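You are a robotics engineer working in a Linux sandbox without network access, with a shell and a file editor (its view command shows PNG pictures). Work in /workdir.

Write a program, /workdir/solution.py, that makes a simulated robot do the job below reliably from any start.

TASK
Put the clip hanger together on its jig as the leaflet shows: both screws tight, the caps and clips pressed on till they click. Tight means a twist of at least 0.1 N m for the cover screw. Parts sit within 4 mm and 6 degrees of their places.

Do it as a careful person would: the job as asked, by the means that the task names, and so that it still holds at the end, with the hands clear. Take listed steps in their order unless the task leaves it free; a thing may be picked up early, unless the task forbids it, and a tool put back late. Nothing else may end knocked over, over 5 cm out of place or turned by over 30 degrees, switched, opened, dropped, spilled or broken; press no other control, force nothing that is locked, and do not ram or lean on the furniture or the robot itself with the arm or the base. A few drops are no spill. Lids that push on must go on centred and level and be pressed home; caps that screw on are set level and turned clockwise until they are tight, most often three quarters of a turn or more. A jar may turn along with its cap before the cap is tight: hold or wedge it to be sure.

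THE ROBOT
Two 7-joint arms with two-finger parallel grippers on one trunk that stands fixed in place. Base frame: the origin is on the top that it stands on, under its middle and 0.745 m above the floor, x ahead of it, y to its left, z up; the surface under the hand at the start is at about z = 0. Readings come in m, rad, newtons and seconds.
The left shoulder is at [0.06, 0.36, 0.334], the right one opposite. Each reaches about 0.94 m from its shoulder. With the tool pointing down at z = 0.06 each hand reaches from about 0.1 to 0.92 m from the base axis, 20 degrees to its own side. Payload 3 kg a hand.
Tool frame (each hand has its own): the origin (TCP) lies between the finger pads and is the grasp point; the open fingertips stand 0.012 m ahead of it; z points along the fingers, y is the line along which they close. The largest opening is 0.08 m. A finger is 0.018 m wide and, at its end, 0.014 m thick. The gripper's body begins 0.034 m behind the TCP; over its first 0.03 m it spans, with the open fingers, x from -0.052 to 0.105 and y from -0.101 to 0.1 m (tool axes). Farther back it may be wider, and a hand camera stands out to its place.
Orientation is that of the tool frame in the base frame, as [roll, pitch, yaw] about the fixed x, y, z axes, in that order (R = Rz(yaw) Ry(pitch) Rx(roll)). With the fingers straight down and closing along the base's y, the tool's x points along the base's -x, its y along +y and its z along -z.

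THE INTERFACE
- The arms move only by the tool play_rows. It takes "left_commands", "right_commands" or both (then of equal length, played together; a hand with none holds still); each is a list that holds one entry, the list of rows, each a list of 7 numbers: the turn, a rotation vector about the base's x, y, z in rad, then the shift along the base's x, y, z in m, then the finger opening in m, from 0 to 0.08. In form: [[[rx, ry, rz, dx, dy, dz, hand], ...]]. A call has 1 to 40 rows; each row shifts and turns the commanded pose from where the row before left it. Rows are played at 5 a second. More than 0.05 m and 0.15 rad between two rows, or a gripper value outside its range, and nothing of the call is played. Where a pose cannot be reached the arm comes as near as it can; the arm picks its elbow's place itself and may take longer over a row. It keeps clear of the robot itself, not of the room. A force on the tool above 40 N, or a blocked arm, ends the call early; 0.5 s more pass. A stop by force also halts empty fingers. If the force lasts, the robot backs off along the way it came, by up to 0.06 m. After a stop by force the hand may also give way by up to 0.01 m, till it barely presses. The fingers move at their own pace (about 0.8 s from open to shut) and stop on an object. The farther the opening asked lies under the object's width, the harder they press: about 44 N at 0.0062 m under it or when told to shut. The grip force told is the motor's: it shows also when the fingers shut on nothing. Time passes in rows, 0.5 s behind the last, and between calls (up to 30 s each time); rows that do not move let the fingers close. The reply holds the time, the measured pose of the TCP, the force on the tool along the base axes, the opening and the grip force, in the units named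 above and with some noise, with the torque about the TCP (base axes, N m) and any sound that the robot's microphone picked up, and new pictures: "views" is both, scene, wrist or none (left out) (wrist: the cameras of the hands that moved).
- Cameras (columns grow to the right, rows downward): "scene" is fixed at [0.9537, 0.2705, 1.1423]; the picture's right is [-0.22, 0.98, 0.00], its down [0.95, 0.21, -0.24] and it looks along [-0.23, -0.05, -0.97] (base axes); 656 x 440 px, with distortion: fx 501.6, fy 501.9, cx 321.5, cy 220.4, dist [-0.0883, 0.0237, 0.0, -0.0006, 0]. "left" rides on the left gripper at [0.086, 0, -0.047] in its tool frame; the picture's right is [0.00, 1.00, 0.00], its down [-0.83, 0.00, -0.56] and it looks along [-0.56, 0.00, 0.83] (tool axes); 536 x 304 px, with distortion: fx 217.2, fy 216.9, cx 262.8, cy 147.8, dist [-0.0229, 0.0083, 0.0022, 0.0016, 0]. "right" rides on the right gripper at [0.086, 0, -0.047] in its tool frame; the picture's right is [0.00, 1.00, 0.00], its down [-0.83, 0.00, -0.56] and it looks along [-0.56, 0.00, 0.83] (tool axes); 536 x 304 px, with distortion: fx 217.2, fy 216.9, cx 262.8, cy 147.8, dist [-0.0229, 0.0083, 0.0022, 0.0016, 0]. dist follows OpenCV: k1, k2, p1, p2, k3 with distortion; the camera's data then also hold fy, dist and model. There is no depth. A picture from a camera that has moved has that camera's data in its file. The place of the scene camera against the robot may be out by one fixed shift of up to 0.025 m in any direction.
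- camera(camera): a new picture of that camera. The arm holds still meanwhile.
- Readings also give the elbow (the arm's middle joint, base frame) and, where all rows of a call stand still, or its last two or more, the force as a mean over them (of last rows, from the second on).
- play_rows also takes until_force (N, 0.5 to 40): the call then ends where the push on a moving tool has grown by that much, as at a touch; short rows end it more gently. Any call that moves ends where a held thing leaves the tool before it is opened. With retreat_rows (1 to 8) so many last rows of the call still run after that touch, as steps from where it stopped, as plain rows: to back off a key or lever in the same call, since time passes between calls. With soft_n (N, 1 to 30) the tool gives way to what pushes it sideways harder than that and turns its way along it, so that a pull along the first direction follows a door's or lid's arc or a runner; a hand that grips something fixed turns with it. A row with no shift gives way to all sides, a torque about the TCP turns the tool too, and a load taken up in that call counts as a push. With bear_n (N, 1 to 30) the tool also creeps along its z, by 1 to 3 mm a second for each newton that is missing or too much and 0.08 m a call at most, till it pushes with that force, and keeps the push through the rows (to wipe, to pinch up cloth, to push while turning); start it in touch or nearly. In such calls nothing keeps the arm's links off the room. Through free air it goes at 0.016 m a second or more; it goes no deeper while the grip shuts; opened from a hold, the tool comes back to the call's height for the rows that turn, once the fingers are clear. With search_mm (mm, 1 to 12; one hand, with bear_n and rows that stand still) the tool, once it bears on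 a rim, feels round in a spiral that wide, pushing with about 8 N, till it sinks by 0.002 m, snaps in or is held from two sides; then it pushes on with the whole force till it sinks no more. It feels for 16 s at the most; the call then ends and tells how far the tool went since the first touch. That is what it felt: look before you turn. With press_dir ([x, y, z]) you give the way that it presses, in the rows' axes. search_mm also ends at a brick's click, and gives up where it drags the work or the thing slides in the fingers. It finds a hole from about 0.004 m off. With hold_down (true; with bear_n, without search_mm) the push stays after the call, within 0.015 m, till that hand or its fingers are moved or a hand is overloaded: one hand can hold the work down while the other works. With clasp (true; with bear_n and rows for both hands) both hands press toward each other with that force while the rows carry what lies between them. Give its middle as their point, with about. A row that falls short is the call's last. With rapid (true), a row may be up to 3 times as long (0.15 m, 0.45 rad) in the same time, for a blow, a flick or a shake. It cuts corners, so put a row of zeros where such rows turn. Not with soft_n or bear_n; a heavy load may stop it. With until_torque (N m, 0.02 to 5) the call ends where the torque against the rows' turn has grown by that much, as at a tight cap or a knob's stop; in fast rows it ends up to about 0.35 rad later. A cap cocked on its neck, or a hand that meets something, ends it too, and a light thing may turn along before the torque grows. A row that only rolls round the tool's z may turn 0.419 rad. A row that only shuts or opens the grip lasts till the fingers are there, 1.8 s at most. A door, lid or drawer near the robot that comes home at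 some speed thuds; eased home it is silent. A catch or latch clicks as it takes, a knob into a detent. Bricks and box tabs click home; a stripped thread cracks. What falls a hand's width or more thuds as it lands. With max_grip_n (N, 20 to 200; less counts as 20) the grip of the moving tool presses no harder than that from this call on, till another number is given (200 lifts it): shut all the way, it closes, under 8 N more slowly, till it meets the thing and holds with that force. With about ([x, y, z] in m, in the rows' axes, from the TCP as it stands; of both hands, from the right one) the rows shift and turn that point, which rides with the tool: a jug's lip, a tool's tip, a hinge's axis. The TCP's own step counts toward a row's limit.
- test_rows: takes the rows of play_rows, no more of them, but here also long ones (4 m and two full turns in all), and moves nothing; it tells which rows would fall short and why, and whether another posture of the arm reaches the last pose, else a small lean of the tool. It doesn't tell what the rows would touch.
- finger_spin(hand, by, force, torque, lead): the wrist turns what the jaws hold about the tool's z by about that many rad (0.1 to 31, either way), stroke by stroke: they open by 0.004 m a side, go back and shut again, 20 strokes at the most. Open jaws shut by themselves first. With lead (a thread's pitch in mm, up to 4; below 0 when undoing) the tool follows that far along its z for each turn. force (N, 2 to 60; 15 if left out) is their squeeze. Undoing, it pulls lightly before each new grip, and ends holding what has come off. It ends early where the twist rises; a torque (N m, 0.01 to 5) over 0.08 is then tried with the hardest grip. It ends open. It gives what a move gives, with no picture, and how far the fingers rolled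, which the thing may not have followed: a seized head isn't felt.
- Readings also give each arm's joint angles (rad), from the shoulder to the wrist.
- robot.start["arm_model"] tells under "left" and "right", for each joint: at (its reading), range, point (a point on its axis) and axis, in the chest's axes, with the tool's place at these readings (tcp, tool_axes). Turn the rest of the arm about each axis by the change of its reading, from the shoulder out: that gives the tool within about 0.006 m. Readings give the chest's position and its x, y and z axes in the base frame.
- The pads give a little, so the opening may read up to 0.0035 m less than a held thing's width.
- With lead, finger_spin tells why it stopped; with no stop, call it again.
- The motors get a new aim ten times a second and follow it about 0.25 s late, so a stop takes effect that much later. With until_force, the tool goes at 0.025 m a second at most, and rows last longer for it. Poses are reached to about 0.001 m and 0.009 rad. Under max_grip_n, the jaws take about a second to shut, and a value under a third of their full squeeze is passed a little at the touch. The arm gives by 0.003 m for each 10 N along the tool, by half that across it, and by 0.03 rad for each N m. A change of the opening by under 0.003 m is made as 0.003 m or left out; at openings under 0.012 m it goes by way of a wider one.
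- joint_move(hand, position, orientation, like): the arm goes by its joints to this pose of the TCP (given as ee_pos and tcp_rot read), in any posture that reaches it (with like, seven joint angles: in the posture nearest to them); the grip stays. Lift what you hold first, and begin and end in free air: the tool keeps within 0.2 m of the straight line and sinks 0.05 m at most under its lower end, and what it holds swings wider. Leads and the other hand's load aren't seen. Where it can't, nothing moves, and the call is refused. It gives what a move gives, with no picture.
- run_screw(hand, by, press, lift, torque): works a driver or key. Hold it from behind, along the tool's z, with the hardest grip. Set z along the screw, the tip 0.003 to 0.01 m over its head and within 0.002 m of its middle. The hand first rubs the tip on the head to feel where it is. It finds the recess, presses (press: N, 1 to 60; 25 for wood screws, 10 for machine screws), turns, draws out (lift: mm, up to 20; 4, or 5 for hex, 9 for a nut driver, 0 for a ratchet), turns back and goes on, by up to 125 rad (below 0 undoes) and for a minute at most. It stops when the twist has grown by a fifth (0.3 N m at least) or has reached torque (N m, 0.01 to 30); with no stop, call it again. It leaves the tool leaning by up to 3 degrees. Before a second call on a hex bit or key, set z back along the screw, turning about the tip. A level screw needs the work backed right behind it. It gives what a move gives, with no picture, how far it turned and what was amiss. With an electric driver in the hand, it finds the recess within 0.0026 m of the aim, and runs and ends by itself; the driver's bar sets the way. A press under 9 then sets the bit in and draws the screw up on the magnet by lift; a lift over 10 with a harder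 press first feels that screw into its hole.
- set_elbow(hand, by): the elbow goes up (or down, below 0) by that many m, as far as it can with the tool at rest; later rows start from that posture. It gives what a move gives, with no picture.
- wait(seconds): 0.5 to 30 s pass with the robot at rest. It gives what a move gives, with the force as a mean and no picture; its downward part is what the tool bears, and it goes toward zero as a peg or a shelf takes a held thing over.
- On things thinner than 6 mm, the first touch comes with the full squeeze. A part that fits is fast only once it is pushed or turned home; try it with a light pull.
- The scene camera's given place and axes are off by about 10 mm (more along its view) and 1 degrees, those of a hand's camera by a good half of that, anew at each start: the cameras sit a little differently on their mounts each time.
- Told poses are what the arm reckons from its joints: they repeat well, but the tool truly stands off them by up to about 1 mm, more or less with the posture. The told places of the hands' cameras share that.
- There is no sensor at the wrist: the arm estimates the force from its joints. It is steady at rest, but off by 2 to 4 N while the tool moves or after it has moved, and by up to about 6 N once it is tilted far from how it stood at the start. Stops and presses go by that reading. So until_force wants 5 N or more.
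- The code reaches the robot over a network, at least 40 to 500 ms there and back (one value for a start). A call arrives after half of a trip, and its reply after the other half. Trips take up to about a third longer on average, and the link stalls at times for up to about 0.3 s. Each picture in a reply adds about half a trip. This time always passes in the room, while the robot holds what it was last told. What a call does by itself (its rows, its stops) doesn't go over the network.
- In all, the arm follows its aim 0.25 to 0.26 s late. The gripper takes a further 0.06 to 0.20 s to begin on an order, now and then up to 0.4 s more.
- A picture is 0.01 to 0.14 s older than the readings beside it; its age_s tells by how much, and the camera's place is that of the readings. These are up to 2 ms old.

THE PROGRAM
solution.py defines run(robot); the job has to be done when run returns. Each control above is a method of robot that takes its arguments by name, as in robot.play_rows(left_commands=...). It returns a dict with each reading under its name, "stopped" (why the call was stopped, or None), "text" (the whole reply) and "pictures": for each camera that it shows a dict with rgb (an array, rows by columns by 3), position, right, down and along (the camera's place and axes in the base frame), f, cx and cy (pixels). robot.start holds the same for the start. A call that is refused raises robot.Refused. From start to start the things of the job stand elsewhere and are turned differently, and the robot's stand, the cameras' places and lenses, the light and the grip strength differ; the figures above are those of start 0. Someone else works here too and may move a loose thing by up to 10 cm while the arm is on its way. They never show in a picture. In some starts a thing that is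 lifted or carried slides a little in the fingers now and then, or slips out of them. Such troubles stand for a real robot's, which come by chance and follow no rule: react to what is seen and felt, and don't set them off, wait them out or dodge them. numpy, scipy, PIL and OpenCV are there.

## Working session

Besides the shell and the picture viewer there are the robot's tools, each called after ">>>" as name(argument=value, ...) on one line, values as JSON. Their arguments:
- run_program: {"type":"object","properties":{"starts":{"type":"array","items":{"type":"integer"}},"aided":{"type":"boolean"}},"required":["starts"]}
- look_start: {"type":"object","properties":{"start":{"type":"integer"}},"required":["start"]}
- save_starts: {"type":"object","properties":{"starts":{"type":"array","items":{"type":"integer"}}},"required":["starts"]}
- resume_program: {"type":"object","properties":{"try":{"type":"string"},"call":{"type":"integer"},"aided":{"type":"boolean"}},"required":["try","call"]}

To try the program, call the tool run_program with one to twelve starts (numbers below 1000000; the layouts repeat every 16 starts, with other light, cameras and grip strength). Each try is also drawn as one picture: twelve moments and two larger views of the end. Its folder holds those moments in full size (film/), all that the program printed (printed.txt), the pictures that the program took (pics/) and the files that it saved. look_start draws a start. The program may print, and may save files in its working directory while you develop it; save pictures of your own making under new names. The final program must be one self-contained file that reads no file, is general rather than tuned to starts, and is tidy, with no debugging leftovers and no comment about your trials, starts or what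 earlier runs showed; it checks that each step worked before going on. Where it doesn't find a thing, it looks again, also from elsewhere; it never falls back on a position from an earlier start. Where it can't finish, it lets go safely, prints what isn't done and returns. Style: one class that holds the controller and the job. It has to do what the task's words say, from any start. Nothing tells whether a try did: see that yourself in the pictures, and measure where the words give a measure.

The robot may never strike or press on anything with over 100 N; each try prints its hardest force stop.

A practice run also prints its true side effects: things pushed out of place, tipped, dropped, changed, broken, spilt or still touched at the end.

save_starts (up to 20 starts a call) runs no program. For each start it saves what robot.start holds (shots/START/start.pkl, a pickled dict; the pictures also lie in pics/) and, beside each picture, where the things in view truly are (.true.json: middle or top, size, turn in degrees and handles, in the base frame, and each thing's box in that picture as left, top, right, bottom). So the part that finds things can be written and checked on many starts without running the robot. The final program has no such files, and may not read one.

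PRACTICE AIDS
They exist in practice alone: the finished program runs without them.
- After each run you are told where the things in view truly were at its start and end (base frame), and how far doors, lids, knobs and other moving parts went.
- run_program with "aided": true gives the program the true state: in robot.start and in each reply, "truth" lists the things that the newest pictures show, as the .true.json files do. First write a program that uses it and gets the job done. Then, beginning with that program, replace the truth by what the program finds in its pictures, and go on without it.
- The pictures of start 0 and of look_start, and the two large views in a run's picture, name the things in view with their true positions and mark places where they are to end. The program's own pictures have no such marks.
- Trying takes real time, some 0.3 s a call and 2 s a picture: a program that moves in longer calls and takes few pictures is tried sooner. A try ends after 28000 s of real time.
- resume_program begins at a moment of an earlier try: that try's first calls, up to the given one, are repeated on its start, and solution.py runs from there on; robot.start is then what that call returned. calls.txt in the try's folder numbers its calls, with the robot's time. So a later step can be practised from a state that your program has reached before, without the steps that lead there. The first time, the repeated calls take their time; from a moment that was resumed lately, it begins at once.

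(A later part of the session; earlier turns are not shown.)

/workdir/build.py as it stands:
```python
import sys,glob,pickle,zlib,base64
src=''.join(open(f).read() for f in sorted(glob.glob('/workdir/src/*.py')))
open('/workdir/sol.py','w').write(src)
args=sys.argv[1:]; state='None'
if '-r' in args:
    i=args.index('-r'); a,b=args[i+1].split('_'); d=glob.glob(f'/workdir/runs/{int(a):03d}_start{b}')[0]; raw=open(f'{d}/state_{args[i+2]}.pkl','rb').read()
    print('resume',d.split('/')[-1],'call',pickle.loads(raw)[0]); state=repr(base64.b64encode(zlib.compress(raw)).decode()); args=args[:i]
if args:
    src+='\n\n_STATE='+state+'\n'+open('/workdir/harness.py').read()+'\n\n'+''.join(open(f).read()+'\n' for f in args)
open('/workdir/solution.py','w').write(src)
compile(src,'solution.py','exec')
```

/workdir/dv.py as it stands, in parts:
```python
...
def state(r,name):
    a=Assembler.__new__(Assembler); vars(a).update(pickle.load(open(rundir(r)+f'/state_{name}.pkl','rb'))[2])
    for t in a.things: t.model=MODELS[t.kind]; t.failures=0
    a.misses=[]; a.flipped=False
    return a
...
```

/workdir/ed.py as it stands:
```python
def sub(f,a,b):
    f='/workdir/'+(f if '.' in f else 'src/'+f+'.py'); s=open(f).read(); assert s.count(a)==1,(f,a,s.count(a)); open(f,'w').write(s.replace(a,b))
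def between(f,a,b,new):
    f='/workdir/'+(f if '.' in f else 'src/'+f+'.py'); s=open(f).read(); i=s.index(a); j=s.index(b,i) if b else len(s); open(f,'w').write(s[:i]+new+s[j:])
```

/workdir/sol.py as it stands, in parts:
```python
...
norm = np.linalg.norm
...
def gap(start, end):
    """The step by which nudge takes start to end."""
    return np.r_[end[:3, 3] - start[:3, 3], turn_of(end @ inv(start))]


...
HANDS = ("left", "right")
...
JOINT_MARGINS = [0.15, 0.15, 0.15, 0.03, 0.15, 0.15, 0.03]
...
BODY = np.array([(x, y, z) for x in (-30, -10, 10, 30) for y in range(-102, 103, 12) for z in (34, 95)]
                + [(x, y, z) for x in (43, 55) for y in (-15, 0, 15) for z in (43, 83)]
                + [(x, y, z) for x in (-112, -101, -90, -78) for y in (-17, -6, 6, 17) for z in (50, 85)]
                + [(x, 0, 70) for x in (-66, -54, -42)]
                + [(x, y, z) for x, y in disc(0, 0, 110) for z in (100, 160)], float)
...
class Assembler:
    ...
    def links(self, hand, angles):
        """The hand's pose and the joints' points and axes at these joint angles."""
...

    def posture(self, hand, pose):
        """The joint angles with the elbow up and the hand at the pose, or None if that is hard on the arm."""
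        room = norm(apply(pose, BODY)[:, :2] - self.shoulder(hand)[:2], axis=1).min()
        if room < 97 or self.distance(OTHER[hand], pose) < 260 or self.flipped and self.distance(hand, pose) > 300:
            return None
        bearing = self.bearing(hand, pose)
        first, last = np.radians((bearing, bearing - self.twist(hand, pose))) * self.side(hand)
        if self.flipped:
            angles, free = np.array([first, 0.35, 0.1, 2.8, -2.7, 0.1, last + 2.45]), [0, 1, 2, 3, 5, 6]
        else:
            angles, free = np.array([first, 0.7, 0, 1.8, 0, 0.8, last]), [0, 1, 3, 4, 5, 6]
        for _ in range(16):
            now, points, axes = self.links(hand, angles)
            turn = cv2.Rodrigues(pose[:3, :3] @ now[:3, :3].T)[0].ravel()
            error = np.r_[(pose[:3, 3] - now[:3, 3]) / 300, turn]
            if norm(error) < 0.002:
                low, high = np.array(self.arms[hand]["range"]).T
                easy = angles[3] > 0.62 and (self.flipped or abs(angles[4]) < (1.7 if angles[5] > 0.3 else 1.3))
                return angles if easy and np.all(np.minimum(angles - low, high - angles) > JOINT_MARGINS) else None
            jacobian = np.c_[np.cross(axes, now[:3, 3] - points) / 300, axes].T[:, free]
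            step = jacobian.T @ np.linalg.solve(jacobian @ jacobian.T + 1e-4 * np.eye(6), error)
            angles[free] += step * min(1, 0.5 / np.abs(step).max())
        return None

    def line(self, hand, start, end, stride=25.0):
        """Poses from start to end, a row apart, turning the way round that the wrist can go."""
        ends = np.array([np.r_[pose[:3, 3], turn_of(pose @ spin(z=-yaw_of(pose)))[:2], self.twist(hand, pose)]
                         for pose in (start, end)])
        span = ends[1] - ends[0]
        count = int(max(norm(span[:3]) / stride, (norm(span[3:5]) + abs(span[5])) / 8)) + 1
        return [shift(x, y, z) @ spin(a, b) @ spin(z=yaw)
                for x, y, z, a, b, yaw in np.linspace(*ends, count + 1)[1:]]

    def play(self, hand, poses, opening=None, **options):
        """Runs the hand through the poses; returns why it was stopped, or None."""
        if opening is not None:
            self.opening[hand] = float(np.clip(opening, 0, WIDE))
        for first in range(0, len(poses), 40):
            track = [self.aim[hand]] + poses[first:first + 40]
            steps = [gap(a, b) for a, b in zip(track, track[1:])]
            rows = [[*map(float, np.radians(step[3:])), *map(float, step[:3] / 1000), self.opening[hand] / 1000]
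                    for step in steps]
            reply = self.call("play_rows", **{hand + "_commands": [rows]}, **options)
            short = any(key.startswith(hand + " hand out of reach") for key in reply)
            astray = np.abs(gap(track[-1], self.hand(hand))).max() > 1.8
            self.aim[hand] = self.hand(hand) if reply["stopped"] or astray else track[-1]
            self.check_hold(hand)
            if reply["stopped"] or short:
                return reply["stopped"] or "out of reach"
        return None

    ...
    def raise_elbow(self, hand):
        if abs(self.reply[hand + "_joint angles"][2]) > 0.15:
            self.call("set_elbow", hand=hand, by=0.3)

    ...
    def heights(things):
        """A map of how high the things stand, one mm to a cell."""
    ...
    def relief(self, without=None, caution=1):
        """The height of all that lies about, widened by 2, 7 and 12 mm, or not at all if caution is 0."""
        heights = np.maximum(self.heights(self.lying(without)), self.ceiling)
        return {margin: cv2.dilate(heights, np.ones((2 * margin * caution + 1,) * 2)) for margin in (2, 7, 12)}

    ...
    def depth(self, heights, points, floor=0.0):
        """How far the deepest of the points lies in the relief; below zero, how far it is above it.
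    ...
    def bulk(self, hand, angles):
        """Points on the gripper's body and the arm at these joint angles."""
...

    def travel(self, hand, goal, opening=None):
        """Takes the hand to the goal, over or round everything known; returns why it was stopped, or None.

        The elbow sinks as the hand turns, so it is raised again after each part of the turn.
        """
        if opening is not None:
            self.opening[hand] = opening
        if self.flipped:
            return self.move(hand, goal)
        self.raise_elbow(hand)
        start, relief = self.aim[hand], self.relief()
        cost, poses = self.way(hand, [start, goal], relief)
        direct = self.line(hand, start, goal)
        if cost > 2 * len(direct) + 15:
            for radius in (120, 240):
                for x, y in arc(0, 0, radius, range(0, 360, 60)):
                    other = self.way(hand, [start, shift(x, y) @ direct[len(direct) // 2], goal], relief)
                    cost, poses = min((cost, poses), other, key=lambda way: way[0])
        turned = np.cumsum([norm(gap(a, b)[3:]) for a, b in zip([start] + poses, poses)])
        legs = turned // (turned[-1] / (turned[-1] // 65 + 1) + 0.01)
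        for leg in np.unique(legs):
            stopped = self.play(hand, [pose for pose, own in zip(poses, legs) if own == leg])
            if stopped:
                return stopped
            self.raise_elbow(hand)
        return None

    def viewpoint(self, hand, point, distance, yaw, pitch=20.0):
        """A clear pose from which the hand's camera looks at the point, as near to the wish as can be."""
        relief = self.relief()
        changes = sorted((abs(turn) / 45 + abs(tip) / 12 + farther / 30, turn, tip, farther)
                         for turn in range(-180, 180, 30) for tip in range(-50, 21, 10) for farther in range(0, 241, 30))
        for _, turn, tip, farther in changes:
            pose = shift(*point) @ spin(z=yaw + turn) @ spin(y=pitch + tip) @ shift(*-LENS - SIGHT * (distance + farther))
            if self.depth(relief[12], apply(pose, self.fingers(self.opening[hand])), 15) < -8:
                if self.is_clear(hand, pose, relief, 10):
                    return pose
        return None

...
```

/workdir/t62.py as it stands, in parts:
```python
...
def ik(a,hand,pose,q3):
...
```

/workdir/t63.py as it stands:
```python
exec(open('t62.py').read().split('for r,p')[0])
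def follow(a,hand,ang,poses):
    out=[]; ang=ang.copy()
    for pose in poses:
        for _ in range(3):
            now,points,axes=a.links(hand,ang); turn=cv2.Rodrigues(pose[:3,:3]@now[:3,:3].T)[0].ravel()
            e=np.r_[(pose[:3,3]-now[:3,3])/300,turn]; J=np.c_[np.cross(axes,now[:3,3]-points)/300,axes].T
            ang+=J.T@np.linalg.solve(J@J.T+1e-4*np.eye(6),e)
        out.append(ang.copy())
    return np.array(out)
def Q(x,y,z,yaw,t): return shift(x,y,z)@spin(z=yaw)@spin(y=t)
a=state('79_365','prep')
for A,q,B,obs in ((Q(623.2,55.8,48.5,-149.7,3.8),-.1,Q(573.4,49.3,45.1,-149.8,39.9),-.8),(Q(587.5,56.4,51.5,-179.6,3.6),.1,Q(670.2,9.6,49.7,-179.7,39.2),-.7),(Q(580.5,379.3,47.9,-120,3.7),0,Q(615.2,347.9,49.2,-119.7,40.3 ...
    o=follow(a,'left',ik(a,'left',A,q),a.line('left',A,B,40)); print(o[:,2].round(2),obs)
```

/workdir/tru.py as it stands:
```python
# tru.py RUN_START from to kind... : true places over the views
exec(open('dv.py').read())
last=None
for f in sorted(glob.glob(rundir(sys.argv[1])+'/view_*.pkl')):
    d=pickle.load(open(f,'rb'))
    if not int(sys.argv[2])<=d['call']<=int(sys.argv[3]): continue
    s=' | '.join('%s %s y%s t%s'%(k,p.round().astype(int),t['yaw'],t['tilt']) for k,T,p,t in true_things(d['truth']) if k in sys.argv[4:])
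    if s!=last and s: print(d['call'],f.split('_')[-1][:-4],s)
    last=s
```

```bash
cd /workdir && cp -r src keep/src_079 && cat > e1.py <<'E'
from ed import *
sub('e_robot','''    def posture(self, hand, pose):''','''    def joint_step(self, hand, angles, pose, fixed=()):
        """The least change of the joints that takes the hand toward the pose, and how far off it still is."""
        now, points, axes = self.links(hand, angles)
        error = np.r_[(pose[:3, 3] - now[:3, 3]) / 300, cv2.Rodrigues(pose[:3, :3] @ now[:3, :3].T)[0].ravel()]
        jacobian = np.c_[np.cross(axes, now[:3, 3] - points) / 300, axes].T
        jacobian[:, fixed] = 0
        step = jacobian.T @ np.linalg.solve(jacobian @ jacobian.T + 1e-4 * np.eye(6), error)
        return step / max(1, 2 * np.abs(step).max()), norm(error)

    def posture(self, hand, pose):''')
between('e_robot','''        if self.flipped:
            angles, free =''','''    def line(self, hand''','''        if self.flipped:
            angles, fixed = np.array([first, 0.35, 0.1, 2.8, -2.7, 0.1, last + 2.45]), 4
        else:
            angles, fixed = np.array([first, 0.7, 0, 1.8, 0, 0.8, last]), 2
        for _ in range(16):
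            step, error = self.joint_step(hand, angles, pose, fixed)
            if error < 0.002:
                low, high = np.array(self.arms[hand]["range"]).T
                easy = angles[3] > 0.62 and (self.flipped or abs(angles[4]) < (1.7 if angles[5] > 0.3 else 1.3))
                return angles if easy and np.all(np.minimum(angles - low, high - angles) > JOINT_MARGINS) else None
            angles += step
        return None

''')
between('f_plan','''    def travel(self''','''        if opening is not None:''','''    def leg(self, hand, poses, relief):
        """How many of the poses the hand can pass before the elbow, which sinks as the hand turns, has to be raised."""
        angles = start = np.array(self.reply[hand + "_joint angles"])
        for count, pose in enumerate(poses):
            angles = angles + self.joint_step(hand, angles, pose)[0]
            near = self.depth(relief[12], self.bulk(hand, angles)[len(BODY):]) > -10
            sunk = abs(angles[2]) - abs(start[2]) > (0.2 if near else 0.45)
            if count and (sunk or norm(gap(self.aim[hand], pose)[3:]) > 65):
                return count
        return len(poses)

    def travel(self, hand, goal, opening=None):
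        """Takes the hand to the goal, over or round everything known; returns why it was stopped, or None."""
''')
between('f_plan','''        turned = np.cumsum(''','''    def viewpoint(''','''        while poses:
            count = self.leg(hand, poses, relief)
            stopped = self.play(hand, poses[:count])
            if stopped:
                return stopped
            self.raise_elbow(hand)
            poses = poses[count:]
        return None

''')
E
python3 e1.py && python3 build.py && cat > t64.py <<'E'
exec(open('t63.py').read().split("a=state('79_365'")[0])
old={}; exec(''.join(open(f).read() for f in sorted(glob.glob('keep/src_079/*.py'))),old)
for r,A,q,B in (('79_365',Q(663,61.2,32.3,-149.8,-25),.1,Q(572.5,48.3,45,-149.8,39.9)),('71_310',Q(587.5,56.4,51.5,-179.6,3.6),.1,Q(670.2,9.6,49.7,-179.7,39.2)),('71_310',Q(580.5,379.3,47.9,-120,3.7),0,Q(615.2,347.9,49.2,-119.7,40.3)),('79_370',Q(608.7,172.9,60.7,-134.2,13.5),-.1,Q(606.7,72,44.3,-149.9,48.5)),('79_370',Q(608.7,172.9,100,-90,0),0,Q(706.7,272,100,90,0))):
    a=state(r,'prep'); a.held=dict.fromkeys(HANDS); rel=a.relief(); poses=a.line('left',A,B,40); a.aim={'left':A}; o=[]
    while poses:
        ang=max((ik(a,'left',a.aim['left'],q) for q in (-.4,-.3,-.2,-.1,0,.1,.2)),key=lambda g:a.links('left',g)[1][3][2])
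        a.reply={'left_joint angles':ang}; n=a.leg('left',poses,rel); end=follow(a,'left',ang,poses[:n])[-1]
        o.append((n,round(ang[2],2),round(end[2],2),round(a.depth(a.heights(a.things),a.bulk('left',end)[len(BODY):])))); a.aim['left']=poses[n-1]; poses=poses[n:]
    print(o)
b=old['Assembler'].__new__(old['Assembler']); vars(b).update(vars(a)); rng=np.random.default_rng(0); bad=0; t0=t1=0
for i in range(1500):
    p=Q(rng.uniform(100,900),rng.uniform(-400,700),rng.uniform(10,300),rng.uniform(-180,180),rng.uniform(-40,40)); h=HANDS[i%2]; a.flipped=b.flipped=i%5==0
    s=time.time(); x=a.posture(h,p); t0+=time.time()-s; s=time.time(); y=b.posture(h,p); t1+=time.time()-s
    bad+=(x is None)!=(y is None) or x is not None and abs(x-y).max()>1e-6
print(bad,t0,t1)
E
python3 t64.py
```

```text
[(6, np.float64(0.0), np.float64(-0.45), -83), (2, np.float64(-0.1), np.float64(-0.4), -36), (1, np.float64(0.0), np.float64(-0.06), -52)]
[(2, np.float64(0.0), np.float64(-0.2), -1), (1, np.float64(-0.1), np.float64(-0.27), 10), (1, np.float64(-0.1), np.float64(-0.31), -2), (1, np.float64(0.0), np.float64(-0.13), -58)]
[(1, np.float64(0.0), np.float64(-0.18), -54), (1, np.float64(-0.1), np.float64(-0.29), -28), (1, np.float64(-0.1), np.float64(-0.23), -14), (2, np.float64(-0.1), np.float64(-0.2), -21)]
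[(4, np.float64(-0.1), np.float64(-0.49), -54), (3, np.float64(0.0), np.float64(-0.06), -52)]
[(8, np.float64(0.0), np.float64(-0.21), -221), (8, np.float64(0.0), np.float64(-0.21), -206), (7, np.float64(0.0), np.float64(-0.18), -202)]
0 2.099231004714966 2.100891590118408
```

```bash
cd /workdir && python3 build.py x_dev.py
```

```text
(no output)
```

>>> run_program(starts=[378,379,380,381,382,383,384,385,386,387,388,393], aided=true)

```text
start 378: the program ran to its end; ended at 1796 s after 859 calls; force stops 0; side effects: none; picture: runs/080_start378/film.png
truly, at the start (base frame, m): pinned yoke middle [0.658, -0.16, 0.02], turned 176.0 degrees; brass hook middle [0.524, -0.316, 0.005], turned 103.0 degrees; left hanger arm middle [0.808, 0.026, 0.017], turned 69.0 degrees; right hanger arm middle [0.683, 0.427, 0.017], turned 178.0 degrees; yoke cover middle [0.503, -0.149, 0.021], turned 176.0 degrees; cranked trouser bar middle [0.645, 0.518, 0.008], turned -179.0 degrees; cover screw middle [0.797, -0.215, 0.004], turned 6.0 degrees; cover screw middle [0.523, -0.213, 0.012], turned -106.0 degrees; domed cap middle [0.496, 0.202, 0.008], turned 111.0 degrees; trouser clip middle [0.777, 0.592, 0.007], turned -82.0 degrees; domed cap middle [0.562, 0.415, 0.008], turned 52.0 degrees; trouser clip middle [0.495, 0.299, 0.007], turned -174.0 degrees; fittings board middle [0.583, -0.194, 0.009], turned 86.0 degrees; stubby screwdriver middle [0.524, 0.632, 0.052], turned -62.0 degrees; leaflet middle [0.304, 0.168, 0.133], turned 90.0 degrees; screwdriver stand middle [0.524, 0.634, 0.019], turned 121.0 degrees
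truly, at the end (base frame, m): pinned yoke middle [0.665, 0.17, 0.024], turned 90.0 degrees; brass hook middle [0.62, 0.17, 0.023], turned 90.0 degrees; left hanger arm middle [0.693, 0.073, 0.033], turned 90.0 degrees; right hanger arm middle [0.694, 0.266, 0.033], turned 90.0 degrees; yoke cover middle [0.665, 0.17, 0.033], turned -90.0 degrees; cranked trouser bar middle [0.737, 0.169, 0.038], turned 90.0 degrees; cover screw middle [0.665, 0.146, 0.031], turned 29.0 degrees; cover screw middle [0.665, 0.194, 0.032], turned 43.0 degrees; domed cap middle [0.726, 0.335, 0.05], turned 80.0 degrees; trouser clip middle [0.762, 0.084, 0.039], turned 89.0 degrees; domed cap middle [0.724, 0.003, 0.05], turned 22.0 degrees; trouser clip middle [0.763, 0.253, 0.039], turned 89.0 degrees; stubby screwdriver middle [0.524, 0.632, 0.052], turned -63.0 degrees; screwdriver stand middle [0.524, 0.634, 0.019], turned 121.0 degrees
The clip hanger is put together.
['secure2 857/1787'] 859 calls 2235s real

start 379: the program ran to its end; ended at 1823 s after 920 calls; force stops 0; side effects: none; picture: runs/080_start379/film.png
truly, at the start (base frame, m): pinned yoke middle [0.76, -0.114, 0.019], turned 10.0 degrees; brass hook middle [0.734, -0.345, 0.005], turned 129.0 degrees; left hanger arm middle [0.848, 0.026, 0.017], turned -117.0 degrees; right hanger arm middle [0.744, 0.401, 0.017], turned 15.0 degrees; yoke cover middle [0.612, -0.15, 0.021], turned -179.0 degrees; cranked trouser bar middle [0.65, 0.544, 0.008], turned 179.0 degrees; cover screw middle [0.449, -0.086, 0.004], turned 36.0 degrees; domed cap middle [0.465, -0.046, 0.008], turned 2.0 degrees; trouser clip middle [0.816, 0.269, 0.007], turned 14.0 degrees; domed cap middle [0.468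, 0.265, 0.008], turned -175.0 degrees; trouser clip middle [0.794, 0.6, 0.007], turned 83.0 degrees; fittings board middle [0.695, -0.189, 0.009], turned 91.0 degrees; leaflet middle [0.302, 0.179, 0.133], turned 95.0 degrees
truly, at the end (base frame, m): pinned yoke middle [0.665, 0.17, 0.024], turned 90.0 degrees; brass hook middle [0.62, 0.17, 0.023], turned 90.0 degrees; left hanger arm middle [0.694, 0.074, 0.033], turned 90.0 degrees; right hanger arm middle [0.694, 0.266, 0.033], turned 90.0 degrees; yoke cover middle [0.665, 0.17, 0.032], turned 90.0 degrees; cranked trouser bar middle [0.738, 0.17, 0.038], turned 90.0 degrees; cover screw middle [0.665, 0.146, 0.031], turned 50.0 degrees; cover screw middle [0.665, 0.194, 0.032], turned -138.0 degrees; domed cap middle [0.726, 0.004, 0.05], turned 4.0 degrees; trouser clip middle [0.763, 0.255, 0.039], turned 90.0 degrees; domed cap middle [0.726, 0.336, 0.05], turned 33.0 degrees; trouser clip middle [0.763, 0.085, 0.039], turned 90.0 degrees; stubby screwdriver middle [0.639, 0.639, 0.052], turned -97.0 degrees; screwdriver stand middle [0.64, 0.641, 0.019], turned 87.0 degrees
The clip hanger is put together.
['secure2 918/1816'] 920 calls 2292s real

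start 380: the program ran to its end; ended at 2333 s after 1012 calls; force stops 2, the hardest at 43 N; side effects: none; picture: runs/080_start380/film.png
truly, at the start (base frame, m): pinned yoke middle [0.74, -0.165, 0.02], turned 180.0 degrees; brass hook middle [0.603, -0.331, 0.005], turned -121.0 degrees; left hanger arm middle [0.682, -0.075, 0.017], turned 161.0 degrees; right hanger arm middle [0.618, 0.432, 0.017], turned 179.0 degrees; yoke cover middle [0.585, -0.165, 0.021], turned -180.0 degrees; cranked trouser bar middle [0.635, 0.535, 0.008], turned 179.0 degrees; cover screw middle [0.817, -0.092, 0.004], turned 2.0 degrees; cover screw middle [0.641, -0.203, 0.012], turned -4.0 degrees; domed cap middle [0.471, 0.225, 0.008], turned -8.0 degrees; trouser clip middle [0.807, 0.67, 0.007], turned 56.0 degrees; domed cap middle [0.489, 0.367, 0.008], turned -178.0 degrees; trouser clip middle [0.82, 0.304, 0.007], turned 126.0 degrees; stubby screwdriver middle [0.627, 0.619, 0.052], turned -116.0 degrees; fittings board middle [0.667, -0.205, 0.009], turned 90.0 degrees; leaflet middle [0.319, 0.205, 0.133], turned 87.0 degrees; screwdriver stand middle [0.629, 0.621, 0.019], turned 68.0 degrees
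truly, at the end (base frame, m): pinned yoke middle [0.665, 0.17, 0.024], turned -90.0 degrees; brass hook middle [0.621, 0.17, 0.023], turned 90.0 degrees; left hanger arm middle [0.694, 0.073, 0.033], turned 90.0 degrees; right hanger arm middle [0.694, 0.266, 0.033], turned 90.0 degrees; yoke cover middle [0.665, 0.169, 0.033], turned 90.0 degrees; cranked trouser bar middle [0.738, 0.169, 0.038], turned 90.0 degrees; cover screw middle [0.665, 0.146, 0.032], turned 74.0 degrees; cover screw middle [0.665, 0.194, 0.032], turned -120.0 degrees; domed cap middle [0.726, 0.004, 0.05], turned -98.0 degrees; trouser clip middle [0.763, 0.084, 0.039], turned 90.0 degrees; domed cap middle [0.726, 0.336, 0.05], turned 2.0 degrees; trouser clip middle [0.763, 0.254, 0.039], turned 90.0 degrees; stubby screwdriver middle [0.627, 0.619, 0.052], turned -116.0 degrees; screwdriver stand middle [0.629, 0.621, 0.019], turned 68.0 degrees
The clip hanger is put together.
['secure2 1010/2324'] 1012 calls 2867s real

start 381: the program ran to its end; ended at 2189 s after 1051 calls; force stops 0; side effects: none; picture: runs/080_start381/film.png
truly, at the start (base frame, m): pinned yoke middle [0.834, -0.1, 0.012], turned -81.0 degrees; brass hook middle [0.679, -0.353, 0.005], turned 138.0 degrees; left hanger arm middle [0.628, -0.083, 0.017], turned 139.0 degrees; right hanger arm middle [0.818, 0.314, 0.017], turned 92.0 degrees; yoke cover middle [0.585, -0.165, 0.021], turned -180.0 degrees; cranked trouser bar middle [0.531, 0.521, 0.008], turned 176.0 degrees; cover screw middle [0.858, -0.227, 0.004], turned 48.0 degrees; cover screw middle [0.823, 0.146, 0.004], turned 113.0 degrees; domed cap middle [0.467, 0.07, 0.008], turned -127.0 degrees; trouser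 clip middle [0.763, 0.575, 0.007], turned 49.0 degrees; domed cap middle [0.45, 0.162, 0.008], turned -21.0 degrees; trouser clip middle [0.672, 0.672, 0.007], turned 24.0 degrees; stubby screwdriver middle [0.566, 0.637, 0.052], turned -89.0 degrees; fittings board middle [0.667, -0.205, 0.009], turned 90.0 degrees; leaflet middle [0.305, 0.227, 0.133], turned 93.0 degrees; screwdriver stand middle [0.566, 0.64, 0.019], turned 95.0 degrees
truly, at the end (base frame, m): pinned yoke middle [0.665, 0.17, 0.024], turned -90.0 degrees; brass hook middle [0.62, 0.17, 0.023], turned 90.0 degrees; left hanger arm middle [0.694, 0.074, 0.033], turned 90.0 degrees; right hanger arm middle [0.694, 0.267, 0.033], turned 90.0 degrees; yoke cover middle [0.665, 0.171, 0.033], turned 90.0 degrees; cranked trouser bar middle [0.738, 0.171, 0.038], turned 90.0 degrees; cover screw middle [0.665, 0.146, 0.032], turned 36.0 degrees; cover screw middle [0.665, 0.194, 0.031], turned 28.0 degrees; domed cap middle [0.736, 0.008, 0.05], turned 174.0 degrees; trouser clip middle [0.763, 0.086, 0.039], turned 91.0 degrees; domed cap middle [0.725, 0.336, 0.05], turned 156.0 degrees; trouser clip middle [0.764, 0.256, 0.039], turned 89.0 degrees; stubby screwdriver middle [0.566, 0.637, 0.052], turned -89.0 degrees; screwdriver stand middle [0.566, 0.64, 0.019], turned 95.0 degrees
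The clip hanger is put together.
['secure2 1049/2182'] 1051 calls 3069s real

start 382: the program ran to its end; ended at 1836 s after 890 calls; force stops 3, the hardest at 41 N; side effects: none; picture: runs/080_start382/film.png
truly, at the start (base frame, m): pinned yoke middle [0.488, -0.074, 0.012], turned -53.0 degrees; brass hook middle [0.543, -0.318, 0.011], turned 77.0 degrees; left hanger arm middle [0.681, -0.075, 0.017], turned 158.0 degrees; right hanger arm middle [0.749, 0.389, 0.017], turned 7.0 degrees; yoke cover middle [0.517, -0.21, 0.021], turned -174.0 degrees; cranked trouser bar middle [0.623, 0.517, 0.008], turned 178.0 degrees; cover screw middle [0.843, -0.164, 0.004], turned -53.0 degrees; cover screw middle [0.803, 0.089, 0.004], turned -24.0 degrees; domed cap middle [0.485, 0.134, 0.008], turned -78.0 degrees; trouser clip middle [0.508, 0.407, 0.007], turned -151.0 degrees; domed cap middle [0.746, 0.576, 0.008], turned -50.0 degrees; trouser clip middle [0.625, 0.649, 0.007], turned 55.0 degrees; fittings board middle [0.604, -0.24, 0.009], turned 96.0 degrees; stubby screwdriver middle [0.435, 0.601, 0.052], turned -104.0 degrees; screwdriver stand middle [0.436, 0.603, 0.019], turned 80.0 degrees; leaflet middle [0.311, 0.253, 0.133], turned 84.0 degrees
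truly, at the end (base frame, m): pinned yoke middle [0.665, 0.17, 0.024], turned 90.0 degrees; brass hook middle [0.62, 0.169, 0.023], turned 90.0 degrees; left hanger arm middle [0.694, 0.073, 0.033], turned 90.0 degrees; right hanger arm middle [0.693, 0.266, 0.033], turned 90.0 degrees; yoke cover middle [0.665, 0.17, 0.032], turned 90.0 degrees; cranked trouser bar middle [0.737, 0.17, 0.038], turned 90.0 degrees; cover screw middle [0.665, 0.146, 0.031], turned -119.0 degrees; cover screw middle [0.665, 0.194, 0.031], turned 33.0 degrees; domed cap middle [0.725, 0.336, 0.05], turned -108.0 degrees; trouser clip middle [0.762, 0.255, 0.039], turned 90.0 degrees; domed cap middle [0.725, 0.003, 0.05], turned -80.0 degrees; trouser clip middle [0.763, 0.085, 0.039], turned 90.0 degrees; stubby screwdriver middle [0.435, 0.601, 0.052], turned -104.0 degrees; screwdriver stand middle [0.436, 0.603, 0.019], turned 80.0 degrees; fittings board middle [0.604, -0.24, 0.009], turned 96.0 degrees
The clip hanger is put together.
['secure2 888/1828'] 890 calls 2418s real

start 383: the program ran to its end; ended at 1961 s after 994 calls; force stops 0; side effects: none; picture: runs/080_start383/film.png
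truly, at the start (base frame, m): pinned yoke middle [0.532, -0.346, 0.012], turned 161.0 degrees; brass hook middle [0.775, -0.348, 0.005], turned -114.0 degrees; left hanger arm middle [0.809, -0.021, 0.017], turned 53.0 degrees; right hanger arm middle [0.804, 0.324, 0.017], turned -41.0 degrees; yoke cover middle [0.585, -0.165, 0.021], turned 180.0 degrees; cranked trouser bar middle [0.65, 0.519, 0.008], turned 180.0 degrees; cover screw middle [0.522, -0.09, 0.004], turned -59.0 degrees; cover screw middle [0.535, -0.05, 0.004], turned 121.0 degrees; domed cap middle [0.495, -0.017, 0.008], turned -160.0 degrees; trouser clip middle [0.764, 0.623, 0.007], turned 45.0 degrees; domed cap middle [0.831, 0.444, 0.008], turned -32.0 degrees; trouser clip middle [0.511, 0.335, 0.007], turned -178.0 degrees; fittings board middle [0.667, -0.205, 0.009], turned 90.0 degrees; leaflet middle [0.313, 0.072, 0.133], turned 87.0 degrees; stubby screwdriver middle [0.582, 0.66, 0.052], turned -122.0 degrees; screwdriver stand middle [0.583, 0.662, 0.019], turned 62.0 degrees
truly, at the end (base frame, m): pinned yoke middle [0.665, 0.169, 0.024], turned 90.0 degrees; brass hook middle [0.62, 0.169, 0.023], turned 90.0 degrees; left hanger arm middle [0.694, 0.073, 0.033], turned 90.0 degrees; right hanger arm middle [0.694, 0.266, 0.033], turned 90.0 degrees; yoke cover middle [0.665, 0.169, 0.032], turned 90.0 degrees; cranked trouser bar middle [0.738, 0.169, 0.038], turned 90.0 degrees; cover screw middle [0.665, 0.145, 0.031], turned 84.0 degrees; cover screw middle [0.665, 0.193, 0.031], turned 54.0 degrees; domed cap middle [0.725, 0.335, 0.05], turned 57.0 degrees; trouser clip middle [0.763, 0.084, 0.039], turned 90.0 degrees; domed cap middle [0.725, 0.003, 0.05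], turned -61.0 degrees; trouser clip middle [0.763, 0.254, 0.039], turned 90.0 degrees; stubby screwdriver middle [0.582, 0.66, 0.052], turned -123.0 degrees; screwdriver stand middle [0.583, 0.662, 0.019], turned 62.0 degrees
The clip hanger is put together.
['secure2 991/1951'] 994 calls 2457s real

start 384: the program ran to its end; ended at 1862 s after 856 calls; force stops 0; side effects: none; picture: runs/080_start384/film.png
truly, at the start (base frame, m): pinned yoke middle [0.85, -0.16, 0.012], turned 89.0 degrees; brass hook middle [0.473, -0.292, 0.005], turned 87.0 degrees; left hanger arm middle [0.822, 0.209, 0.017], turned 59.0 degrees; right hanger arm middle [0.734, 0.422, 0.017], turned 21.0 degrees; yoke cover middle [0.585, -0.165, 0.021], turned 180.0 degrees; cranked trouser bar middle [0.671, 0.536, 0.008], turned 180.0 degrees; cover screw middle [0.725, -0.074, 0.004], turned -48.0 degrees; cover screw middle [0.707, -0.266, 0.012], turned 18.0 degrees; domed cap middle [0.462, -0.112, 0.008], turned -164.0 degrees; trouser clip middle [0.631, 0.637, 0.007], turned 163.0 degrees; domed cap middle [0.505, 0.187, 0.008], turned -133.0 degrees; trouser clip middle [0.475, 0.336, 0.007], turned -39.0 degrees; stubby screwdriver middle [0.501, 0.636, 0.052], turned -77.0 degrees; fittings board middle [0.667, -0.205, 0.009], turned 90.0 degrees; screwdriver stand middle [0.5, 0.638, 0.019], turned 106.0 degrees; leaflet middle [0.307, 0.21, 0.133], turned 95.0 degrees
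truly, at the end (base frame, m): pinned yoke middle [0.665, 0.17, 0.024], turned 90.0 degrees; brass hook middle [0.62, 0.169, 0.023], turned 91.0 degrees; left hanger arm middle [0.694, 0.073, 0.033], turned 90.0 degrees; right hanger arm middle [0.694, 0.266, 0.033], turned 90.0 degrees; yoke cover middle [0.665, 0.17, 0.033], turned 90.0 degrees; cranked trouser bar middle [0.738, 0.17, 0.038], turned 90.0 degrees; cover screw middle [0.665, 0.146, 0.032], turned 67.0 degrees; cover screw middle [0.665, 0.194, 0.032], turned 137.0 degrees; domed cap middle [0.726, 0.004, 0.05], turned -134.0 degrees; trouser clip middle [0.763, 0.085, 0.039], turned 90.0 degrees; domed cap middle [0.726, 0.336, 0.05], turned -132.0 degrees; trouser clip middle [0.764, 0.255, 0.039], turned 90.0 degrees; stubby screwdriver middle [0.501, 0.636, 0.052], turned -78.0 degrees; screwdriver stand middle [0.5, 0.638, 0.019], turned 106.0 degrees
The clip hanger is put together.
['secure2 854/1856'] 856 calls 2343s real

start 385: the program ran to its end; ended at 2056 s after 912 calls; force stops 0; side effects: none; picture: runs/080_start385/film.png
truly, at the start (base frame, m): pinned yoke middle [0.848, -0.22, 0.012], turned 90.0 degrees; brass hook middle [0.602, -0.273, 0.011], turned -152.0 degrees; left hanger arm middle [0.672, -0.077, 0.017], turned 157.0 degrees; right hanger arm middle [0.71, 0.419, 0.017], turned 24.0 degrees; yoke cover middle [0.576, -0.158, 0.021], turned -177.0 degrees; cranked trouser bar middle [0.655, 0.533, 0.008], turned 179.0 degrees; cover screw middle [0.803, -0.189, 0.012], turned -21.0 degrees; cover screw middle [0.774, -0.292, 0.004], turned -16.0 degrees; domed cap middle [0.493, 0.114, 0.008], turned -21.0 degrees; trouser clip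 middle [0.783, 0.666, 0.007], turned -168.0 degrees; domed cap middle [0.707, 0.608, 0.008], turned -143.0 degrees; trouser clip middle [0.484, 0.391, 0.007], turned -167.0 degrees; fittings board middle [0.661, -0.194, 0.009], turned 93.0 degrees; leaflet middle [0.291, 0.108, 0.133], turned 89.0 degrees; stubby screwdriver middle [0.549, 0.625, 0.052], turned -105.0 degrees; screwdriver stand middle [0.549, 0.627, 0.019], turned 78.0 degrees
truly, at the end (base frame, m): pinned yoke middle [0.665, 0.169, 0.024], turned 90.0 degrees; brass hook middle [0.62, 0.17, 0.023], turned 90.0 degrees; left hanger arm middle [0.694, 0.073, 0.033], turned 90.0 degrees; right hanger arm middle [0.694, 0.266, 0.033], turned 90.0 degrees; yoke cover middle [0.665, 0.169, 0.033], turned 90.0 degrees; cranked trouser bar middle [0.738, 0.17, 0.038], turned 90.0 degrees; cover screw middle [0.665, 0.145, 0.032], turned 64.0 degrees; cover screw middle [0.665, 0.193, 0.031], turned 72.0 degrees; domed cap middle [0.726, 0.336, 0.05], turned -21.0 degrees; trouser clip middle [0.764, 0.085, 0.039], turned 90.0 degrees; domed cap middle [0.726, 0.004, 0.05], turned -174.0 degrees; trouser clip middle [0.763, 0.255, 0.039], turned 90.0 degrees; stubby screwdriver middle [0.549, 0.625, 0.052], turned -106.0 degrees; screwdriver stand middle [0.549, 0.627, 0.019], turned 78.0 degrees
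The clip hanger is put together.
['secure2 910/2047'] 912 calls 2622s real

start 386: the program ran to its end; ended at 2102 s after 1009 calls; force stops 0; side effects: none; picture: runs/080_start386/film.png
truly, at the start (base frame, m): pinned yoke middle [0.74, -0.165, 0.02], turned 180.0 degrees; brass hook middle [0.784, -0.252, 0.017], turned 97.0 degrees; left hanger arm middle [0.736, -0.052, 0.017], turned -18.0 degrees; right hanger arm middle [0.711, 0.421, 0.017], turned -7.0 degrees; yoke cover middle [0.585, -0.165, 0.021], turned 180.0 degrees; cranked trouser bar middle [0.602, 0.532, 0.008], turned 177.0 degrees; cover screw middle [0.44, -0.131, 0.004], turned -8.0 degrees; cover screw middle [0.821, -0.154, 0.004], turned 8.0 degrees; domed cap middle [0.516, -0.006, 0.008], turned -47.0 degrees; trouser clip middle [0.761, 0.612, 0.007], turned 175.0 degrees; domed cap middle [0.702, 0.601, 0.008], turned -30.0 degrees; trouser clip middle [0.697, 0.68, 0.007], turned 177.0 degrees; stubby screwdriver middle [0.563, 0.639, 0.052], turned -93.0 degrees; screwdriver stand middle [0.563, 0.641, 0.019], turned 91.0 degrees; leaflet middle [0.326, 0.165, 0.133], turned 94.0 degrees; fittings board middle [0.667, -0.205, 0.009], turned 90.0 degrees
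truly, at the end (base frame, m): pinned yoke middle [0.665, 0.17, 0.024], turned -90.0 degrees; brass hook middle [0.62, 0.17, 0.023], turned 90.0 degrees; left hanger arm middle [0.693, 0.073, 0.033], turned 90.0 degrees; right hanger arm middle [0.694, 0.266, 0.033], turned 90.0 degrees; yoke cover middle [0.665, 0.169, 0.033], turned 90.0 degrees; cranked trouser bar middle [0.737, 0.169, 0.038], turned 90.0 degrees; cover screw middle [0.665, 0.146, 0.031], turned 66.0 degrees; cover screw middle [0.665, 0.194, 0.032], turned 78.0 degrees; domed cap middle [0.726, 0.335, 0.05], turned 162.0 degrees; trouser clip middle [0.763, 0.254, 0.039], turned 90.0 degrees; domed cap middle [0.725, 0.003, 0.05], turned -91.0 degrees; trouser clip middle [0.762, 0.084, 0.039], turned 90.0 degrees; stubby screwdriver middle [0.563, 0.639, 0.052], turned -93.0 degrees; screwdriver stand middle [0.563, 0.641, 0.019], turned 91.0 degrees
The clip hanger is put together.
['secure2 1007/2093'] 1009 calls 2695s real

start 387: the program ran to its end; ended at 3151 s after 1324 calls; force stops 1, the hardest at 42 N; side effects: none; picture: runs/080_start387/film.png
truly, at the start (base frame, m): pinned yoke middle [0.712, -0.198, 0.02], turned 167.0 degrees; brass hook middle [0.576, -0.331, 0.009], turned 143.0 degrees; left hanger arm middle [0.676, -0.074, 0.017], turned 157.0 degrees; right hanger arm middle [0.83, 0.252, 0.017], turned -73.0 degrees; yoke cover middle [0.561, -0.164, 0.021], turned 167.0 degrees; cranked trouser bar middle [0.8, 0.561, 0.008], turned 95.0 degrees; cover screw middle [0.827, -0.008, 0.004], turned -30.0 degrees; cover screw middle [0.771, -0.353, 0.004], turned 156.0 degrees; domed cap middle [0.828, -0.087, 0.008], turned -28.0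 degrees; trouser clip middle [0.565, 0.453, 0.007], turned -178.0 degrees; domed cap middle [0.524, 0.508, 0.008], turned -52.0 degrees; trouser clip middle [0.59, 0.6, 0.007], turned 4.0 degrees; leaflet middle [0.368, 0.149, 0.133], turned 106.0 degrees; fittings board middle [0.633, -0.221, 0.009], turned 77.0 degrees; stubby screwdriver middle [0.417, 0.589, 0.052], turned -104.0 degrees; screwdriver stand middle [0.418, 0.591, 0.019], turned 79.0 degrees
truly, at the end (base frame, m): pinned yoke middle [0.665, 0.17, 0.024], turned 90.0 degrees; brass hook middle [0.62, 0.17, 0.023], turned 90.0 degrees; left hanger arm middle [0.693, 0.073, 0.033], turned 90.0 degrees; right hanger arm middle [0.694, 0.266, 0.033], turned 90.0 degrees; yoke cover middle [0.665, 0.169, 0.032], turned 90.0 degrees; cranked trouser bar middle [0.737, 0.169, 0.038], turned 90.0 degrees; domed cap middle [0.725, 0.003, 0.05], turned 30.0 degrees; trouser clip middle [0.763, 0.254, 0.039], turned 90.0 degrees; domed cap middle [0.726, 0.335, 0.05], turned -56.0 degrees; trouser clip middle [0.774, 0.078, 0.032], turned 91.0 degrees; stubby screwdriver middle [0.417, 0.589, 0.052], turned -104.0 degrees; screwdriver stand middle [0.418, 0.591, 0.019], turned 79.0 degrees
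Stopped: the clip was not found. Not done: left clip, checking the caps.
['clip1 862/1905'] 1324 calls 3841s real

start 388: the program ran to its end; ended at 1878 s after 909 calls; force stops 0; side effects: none; picture: runs/080_start388/film.png
truly, at the start (base frame, m): pinned yoke middle [0.788, -0.081, 0.012], turned 18.0 degrees; brass hook middle [0.603, -0.342, 0.005], turned -151.0 degrees; left hanger arm middle [0.824, 0.09, 0.017], turned -94.0 degrees; right hanger arm middle [0.723, 0.435, 0.017], turned 14.0 degrees; yoke cover middle [0.585, -0.165, 0.021], turned 180.0 degrees; cranked trouser bar middle [0.65, 0.519, 0.008], turned 180.0 degrees; cover screw middle [0.582, -0.06, 0.004], turned -54.0 degrees; cover screw middle [0.684, -0.16, 0.012], turned -58.0 degrees; domed cap middle [0.687, -0.065, 0.008], turned -89.0 degrees; trouser clip middle [0.359, 0.377, 0.007], turned -28.0 degrees; domed cap middle [0.596, 0.418, 0.008], turned 148.0 degrees; trouser clip middle [0.719, 0.703, 0.007], turned 59.0 degrees; leaflet middle [0.308, 0.056, 0.133], turned 88.0 degrees; stubby screwdriver middle [0.667, 0.6, 0.052], turned -65.0 degrees; screwdriver stand middle [0.667, 0.603, 0.019], turned 119.0 degrees; fittings board middle [0.667, -0.205, 0.009], turned 90.0 degrees
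truly, at the end (base frame, m): pinned yoke middle [0.665, 0.17, 0.024], turned 90.0 degrees; brass hook middle [0.621, 0.17, 0.023], turned 90.0 degrees; left hanger arm middle [0.694, 0.073, 0.033], turned 90.0 degrees; right hanger arm middle [0.694, 0.266, 0.033], turned 90.0 degrees; yoke cover middle [0.665, 0.17, 0.033], turned 90.0 degrees; cranked trouser bar middle [0.737, 0.169, 0.038], turned 90.0 degrees; cover screw middle [0.665, 0.194, 0.032], turned 84.0 degrees; cover screw middle [0.665, 0.146, 0.032], turned 67.0 degrees; domed cap middle [0.725, 0.004, 0.05], turned -89.0 degrees; trouser clip middle [0.763, 0.084, 0.039], turned 90.0 degrees; domed cap middle [0.726, 0.335, 0.05], turned 160.0 degrees; trouser clip middle [0.763, 0.254, 0.039], turned 90.0 degrees; stubby screwdriver middle [0.668, 0.6, 0.052], turned -65.0 degrees; screwdriver stand middle [0.667, 0.603, 0.019], turned 119.0 degrees
The clip hanger is put together.
['secure2 907/1872'] 909 calls 2428s real

start 393: the program ran to its end; ended at 2383 s after 1013 calls; force stops 1, the hardest at 40 N; side effects: none; picture: runs/080_start393/film.png
truly, at the start (base frame, m): pinned yoke middle [0.461, -0.384, 0.02], turned 164.0 degrees; brass hook middle [0.294, -0.452, 0.01], turned -35.0 degrees; left hanger arm middle [0.437, -0.232, 0.017], turned 153.0 degrees; right hanger arm middle [0.475, 0.269, 0.017], turned 11.0 degrees; yoke cover middle [0.312, -0.34, 0.021], turned 164.0 degrees; cranked trouser bar middle [0.413, 0.386, 0.008], turned 179.0 degrees; cover screw middle [0.567, -0.337, 0.004], turned -158.0 degrees; domed cap middle [0.54, 0.103, 0.008], turned 58.0 degrees; trouser clip middle [0.47, 0.557, 0.007], turned 165.0 degrees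; domed cap middle [0.279, 0.542, 0.008], turned 73.0 degrees; trouser clip middle [0.167, 0.211, 0.007], turned -133.0 degrees; fittings board middle [0.38, -0.401, 0.009], turned 74.0 degrees
truly, at the end (base frame, m): pinned yoke middle [0.415, 0.02, 0.024], turned 90.0 degrees; brass hook middle [0.37, 0.021, 0.023], turned 91.0 degrees; left hanger arm middle [0.443, -0.076, 0.033], turned 90.0 degrees; right hanger arm middle [0.444, 0.117, 0.033], turned 90.0 degrees; yoke cover middle [0.415, 0.02, 0.032], turned -90.0 degrees; cranked trouser bar middle [0.488, 0.021, 0.038], turned 90.0 degrees; cover screw middle [0.415, -0.004, 0.031], turned 133.0 degrees; cover screw middle [0.415, 0.044, 0.031], turned -162.0 degrees; domed cap middle [0.476, 0.186, 0.05], turned 34.0 degrees; trouser clip middle [0.514, 0.105, 0.039], turned 89.0 degrees; domed cap middle [0.475, -0.146, 0.05], turned -27.0 degrees; trouser clip middle [0.513, -0.065, 0.039], turned 90.0 degrees; fittings board middle [0.38, -0.401, 0.009], turned 74.0 degrees; stubby screwdriver middle [0.209, 0.469, 0.052], turned -61.0 degrees; screwdriver stand middle [0.208, 0.471, 0.019], turned 123.0 degrees
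The clip hanger is put together.
['secure2 1011/2377'] 1013 calls 2881s real
```

```bash
cd /workdir; W=1500 python3 an.py 80 | sed 's/|[a-z0-9]*@[0-9]* \(|\)/\1/g' | cut -c1-520; python3 tru.py 80_381 640 1051 cap | cut -c1-120; python3 tru.py 80_387 862 1324 clip | cut -c1-120
```

```text
378 859 |yoke@123 f SLIP@160 |hook@186 f |right@224 f |cover@285 |s1@316 f |s2@422 f |bar@562 |cap11@602 snap19. |cap22@632 snap10. |clip11@708 SLIP@723 snap12. |clip22@759 snap17. |secur2@803
379 920 |yoke@124 f |hook@172 f |lefta@241 f |s1@322 f v6 ~-0 |s2@415 f |bar@552 f |cap11@611 v5 ~-0 snap21. |cap22@658 f snap29. |clip11@789 snap16. |clip22@823 snap18. |secur2@863
380 1012 |yoke@122 SLIP@130 f |hook@178 f SLIP@220 |lefta@275 |s1@340 f SLIP@388 f |s2@484 f |bar@633 f v18 ~1 |cap11@706 v5 ~-0 snap13. |cap22@748 f snap23. |clip11@865 snap20. |clip22@901 f snap11. |secur2@954
381 1051 |yoke@130 f |hook@175 f |right@214 f v19 ~0 |cover@293 |s1@323 f |s2@408 f |bar@565 |cap11@593 f snap12. |cap22@655 f snap16. |clip11@761 v2 ~2 snap17. |clip22@804 nosnap_on@888 v15 ~1 snap24. nocheck@952 |secur2@952 snap12.
382 890 |yoke@125 v2 ~1 |hook@164 f |lefta@231 |cover@266 v4 ~3 v2 |s1@304 f v7 ~1 |s2@393 f SLIP@441 f v5 ~0 |bar@599 v-2 |cap11@640 v5 snap-1. ~-2 |cap22@663 snap13. |clip11@749 v3 ~1 snap18. |clip22@795 v2 snap14. |secur2@832
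383 994 |yoke@134 f |hook@184 f |right@241 f v13 ~-0 |lefta@286 f |s1@360 f |s2@444 f v2 |bar@579 v-2 nocheck@620 nocheck@645 v-2 nocheck@669 v-2 |cap11@693 f v4 ~-1 snap16. |cap22@761 snap18. |clip11@851 snap24. |clip22@903 snap16. |secur2@937
384 856 |yoke@131 f |right@193 nopick@203 |cover@265 |s1@293 f |s2@397 f |bar@551 |cap11@590 v5 ~-1 snap21. |cap22@622 snap16. |clip11@713 v2 snap18. |clip22@750 f snap12. |secur2@799
385 912 |yoke@126 f |hook@171 f |lefta@252 |s1@315 f v6 ~-0 |s2@413 f f |bar@604 v16 ~-3 |cap11@645 snap29. |cap22@678 snap18. |clip11@764 snap13. |clip22@808 f snap24. |secur2@862
386 1009 |yoke@133 f |hook@180 f v11 ~0 |lefta@253 f |s1@346 f v7 ~1 norun_down@420 f f |s2@514 f |bar@668 v19 ~-0 |cap11@709 v5 ~-1 snap21. |cap22@758 v5 ~-1 snap12. |clip11@840 snap20. |clip22@886 f v2 snap23. |secur2@955
387 1324 |yoke@129 f |hook@176 f |lefta@248 f |cover@313 f f |s1@385 f v6 ~-1 |s2@489 f |bar@648 |cap11@674 v4 ~-0 snap15. |cap22@704 f SLIP@731 snap21. |clip11@824 snap11. |clip22@862 SLIP@878 nocheck@884 nosnap_on@884 unseen@893 again survey unseen@950 again unseen@955 again survey unseen@1014 again unseen@1023 again survey unseen@1085 again unseen@1095 again survey unseen@1147 again unseen@1159 again survey
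388 909 |yoke@128 f |hook@174 f |lefta@263 f |s1@334 f v6 ~0 |s2@432 f |bar@581 f v-2 |cap11@633 unseen@635 again v4 snap1. ~-2 |cap22@660 snap20. |clip11@755 v2 snap22. |clip22@797 f snap22. |secur2@855
393 1013 |yoke@131 SLIP@145 SLIP@159 f SLIP@193 |hook@219 f |lefta@301 |cover@330 f |s2@450 |bar@589 |cap11@618 v5 ~-1 snap16. |cap22@649 f snap13. |clip11@751 snap12. |clip22@786 MEET@796 SLIP@810 unseen@821 again survey v2 snap20. |secur2@934 snap12. snap16.
655 review cap [467  70   8] y-127.0 t0 | cap [723 336  50] y158.0 t0
680 inspect cap [575  69  20] y-128.0 t0 | cap [723 336  50] y158.0 t0
690 aimat cap [726   4  81] y172.0 t0 | cap [723 336  50] y158.0 t0
692 aimat cap [726   4  63] y172.0 t0 | cap [723 336  50] y158.0 t0
707 review cap [726   4  50] y172.0 t0 | cap [724 336  50] y158.0 t0
764 inspect cap [726   4  50] y172.0 t0 | cap [724 336  50] y157.0 t0
804 review cap [725   3  52] y171.0 t5 | cap [724 336  52] y158.0 t5
856 review cap [724   3  52] y172.0 t5 | cap [725 336  52] y158.0 t5
894 inspect cap [725   3  52] y172.0 t5 | cap [726 336  52] y158.0 t5
922 aimat cap [725   5  69] y172.0 t7 | cap [724 336  52] y158.0 t6
924 aimat cap [725   6  69] y172.0 t9 | cap [724 336  53] y157.0 t6
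952 review cap [733   7  53] y166.0 t33 | cap [724 336  52] y156.0 t5
862 review clip [763 254  39] y90.0 t1 | clip [590 600   7] y4.0 t0
874 aimat clip [763 254  39] y90.0 t1 | clip [761  85  73] y90.0 t2
876 aimat clip [763 254  39] y90.0 t1 | clip [761  85  54] y90.0 t2
884 review clip [763 254  39] y90.0 t1 | clip [774  78  32] y90.0 t90
893 inspect clip [763 254  39] y90.0 t1 | clip [772  78  32] y90.0 t86
895 findagain clip [763 254  39] y90.0 t1 | clip [774  78  32] y91.0 t90
```

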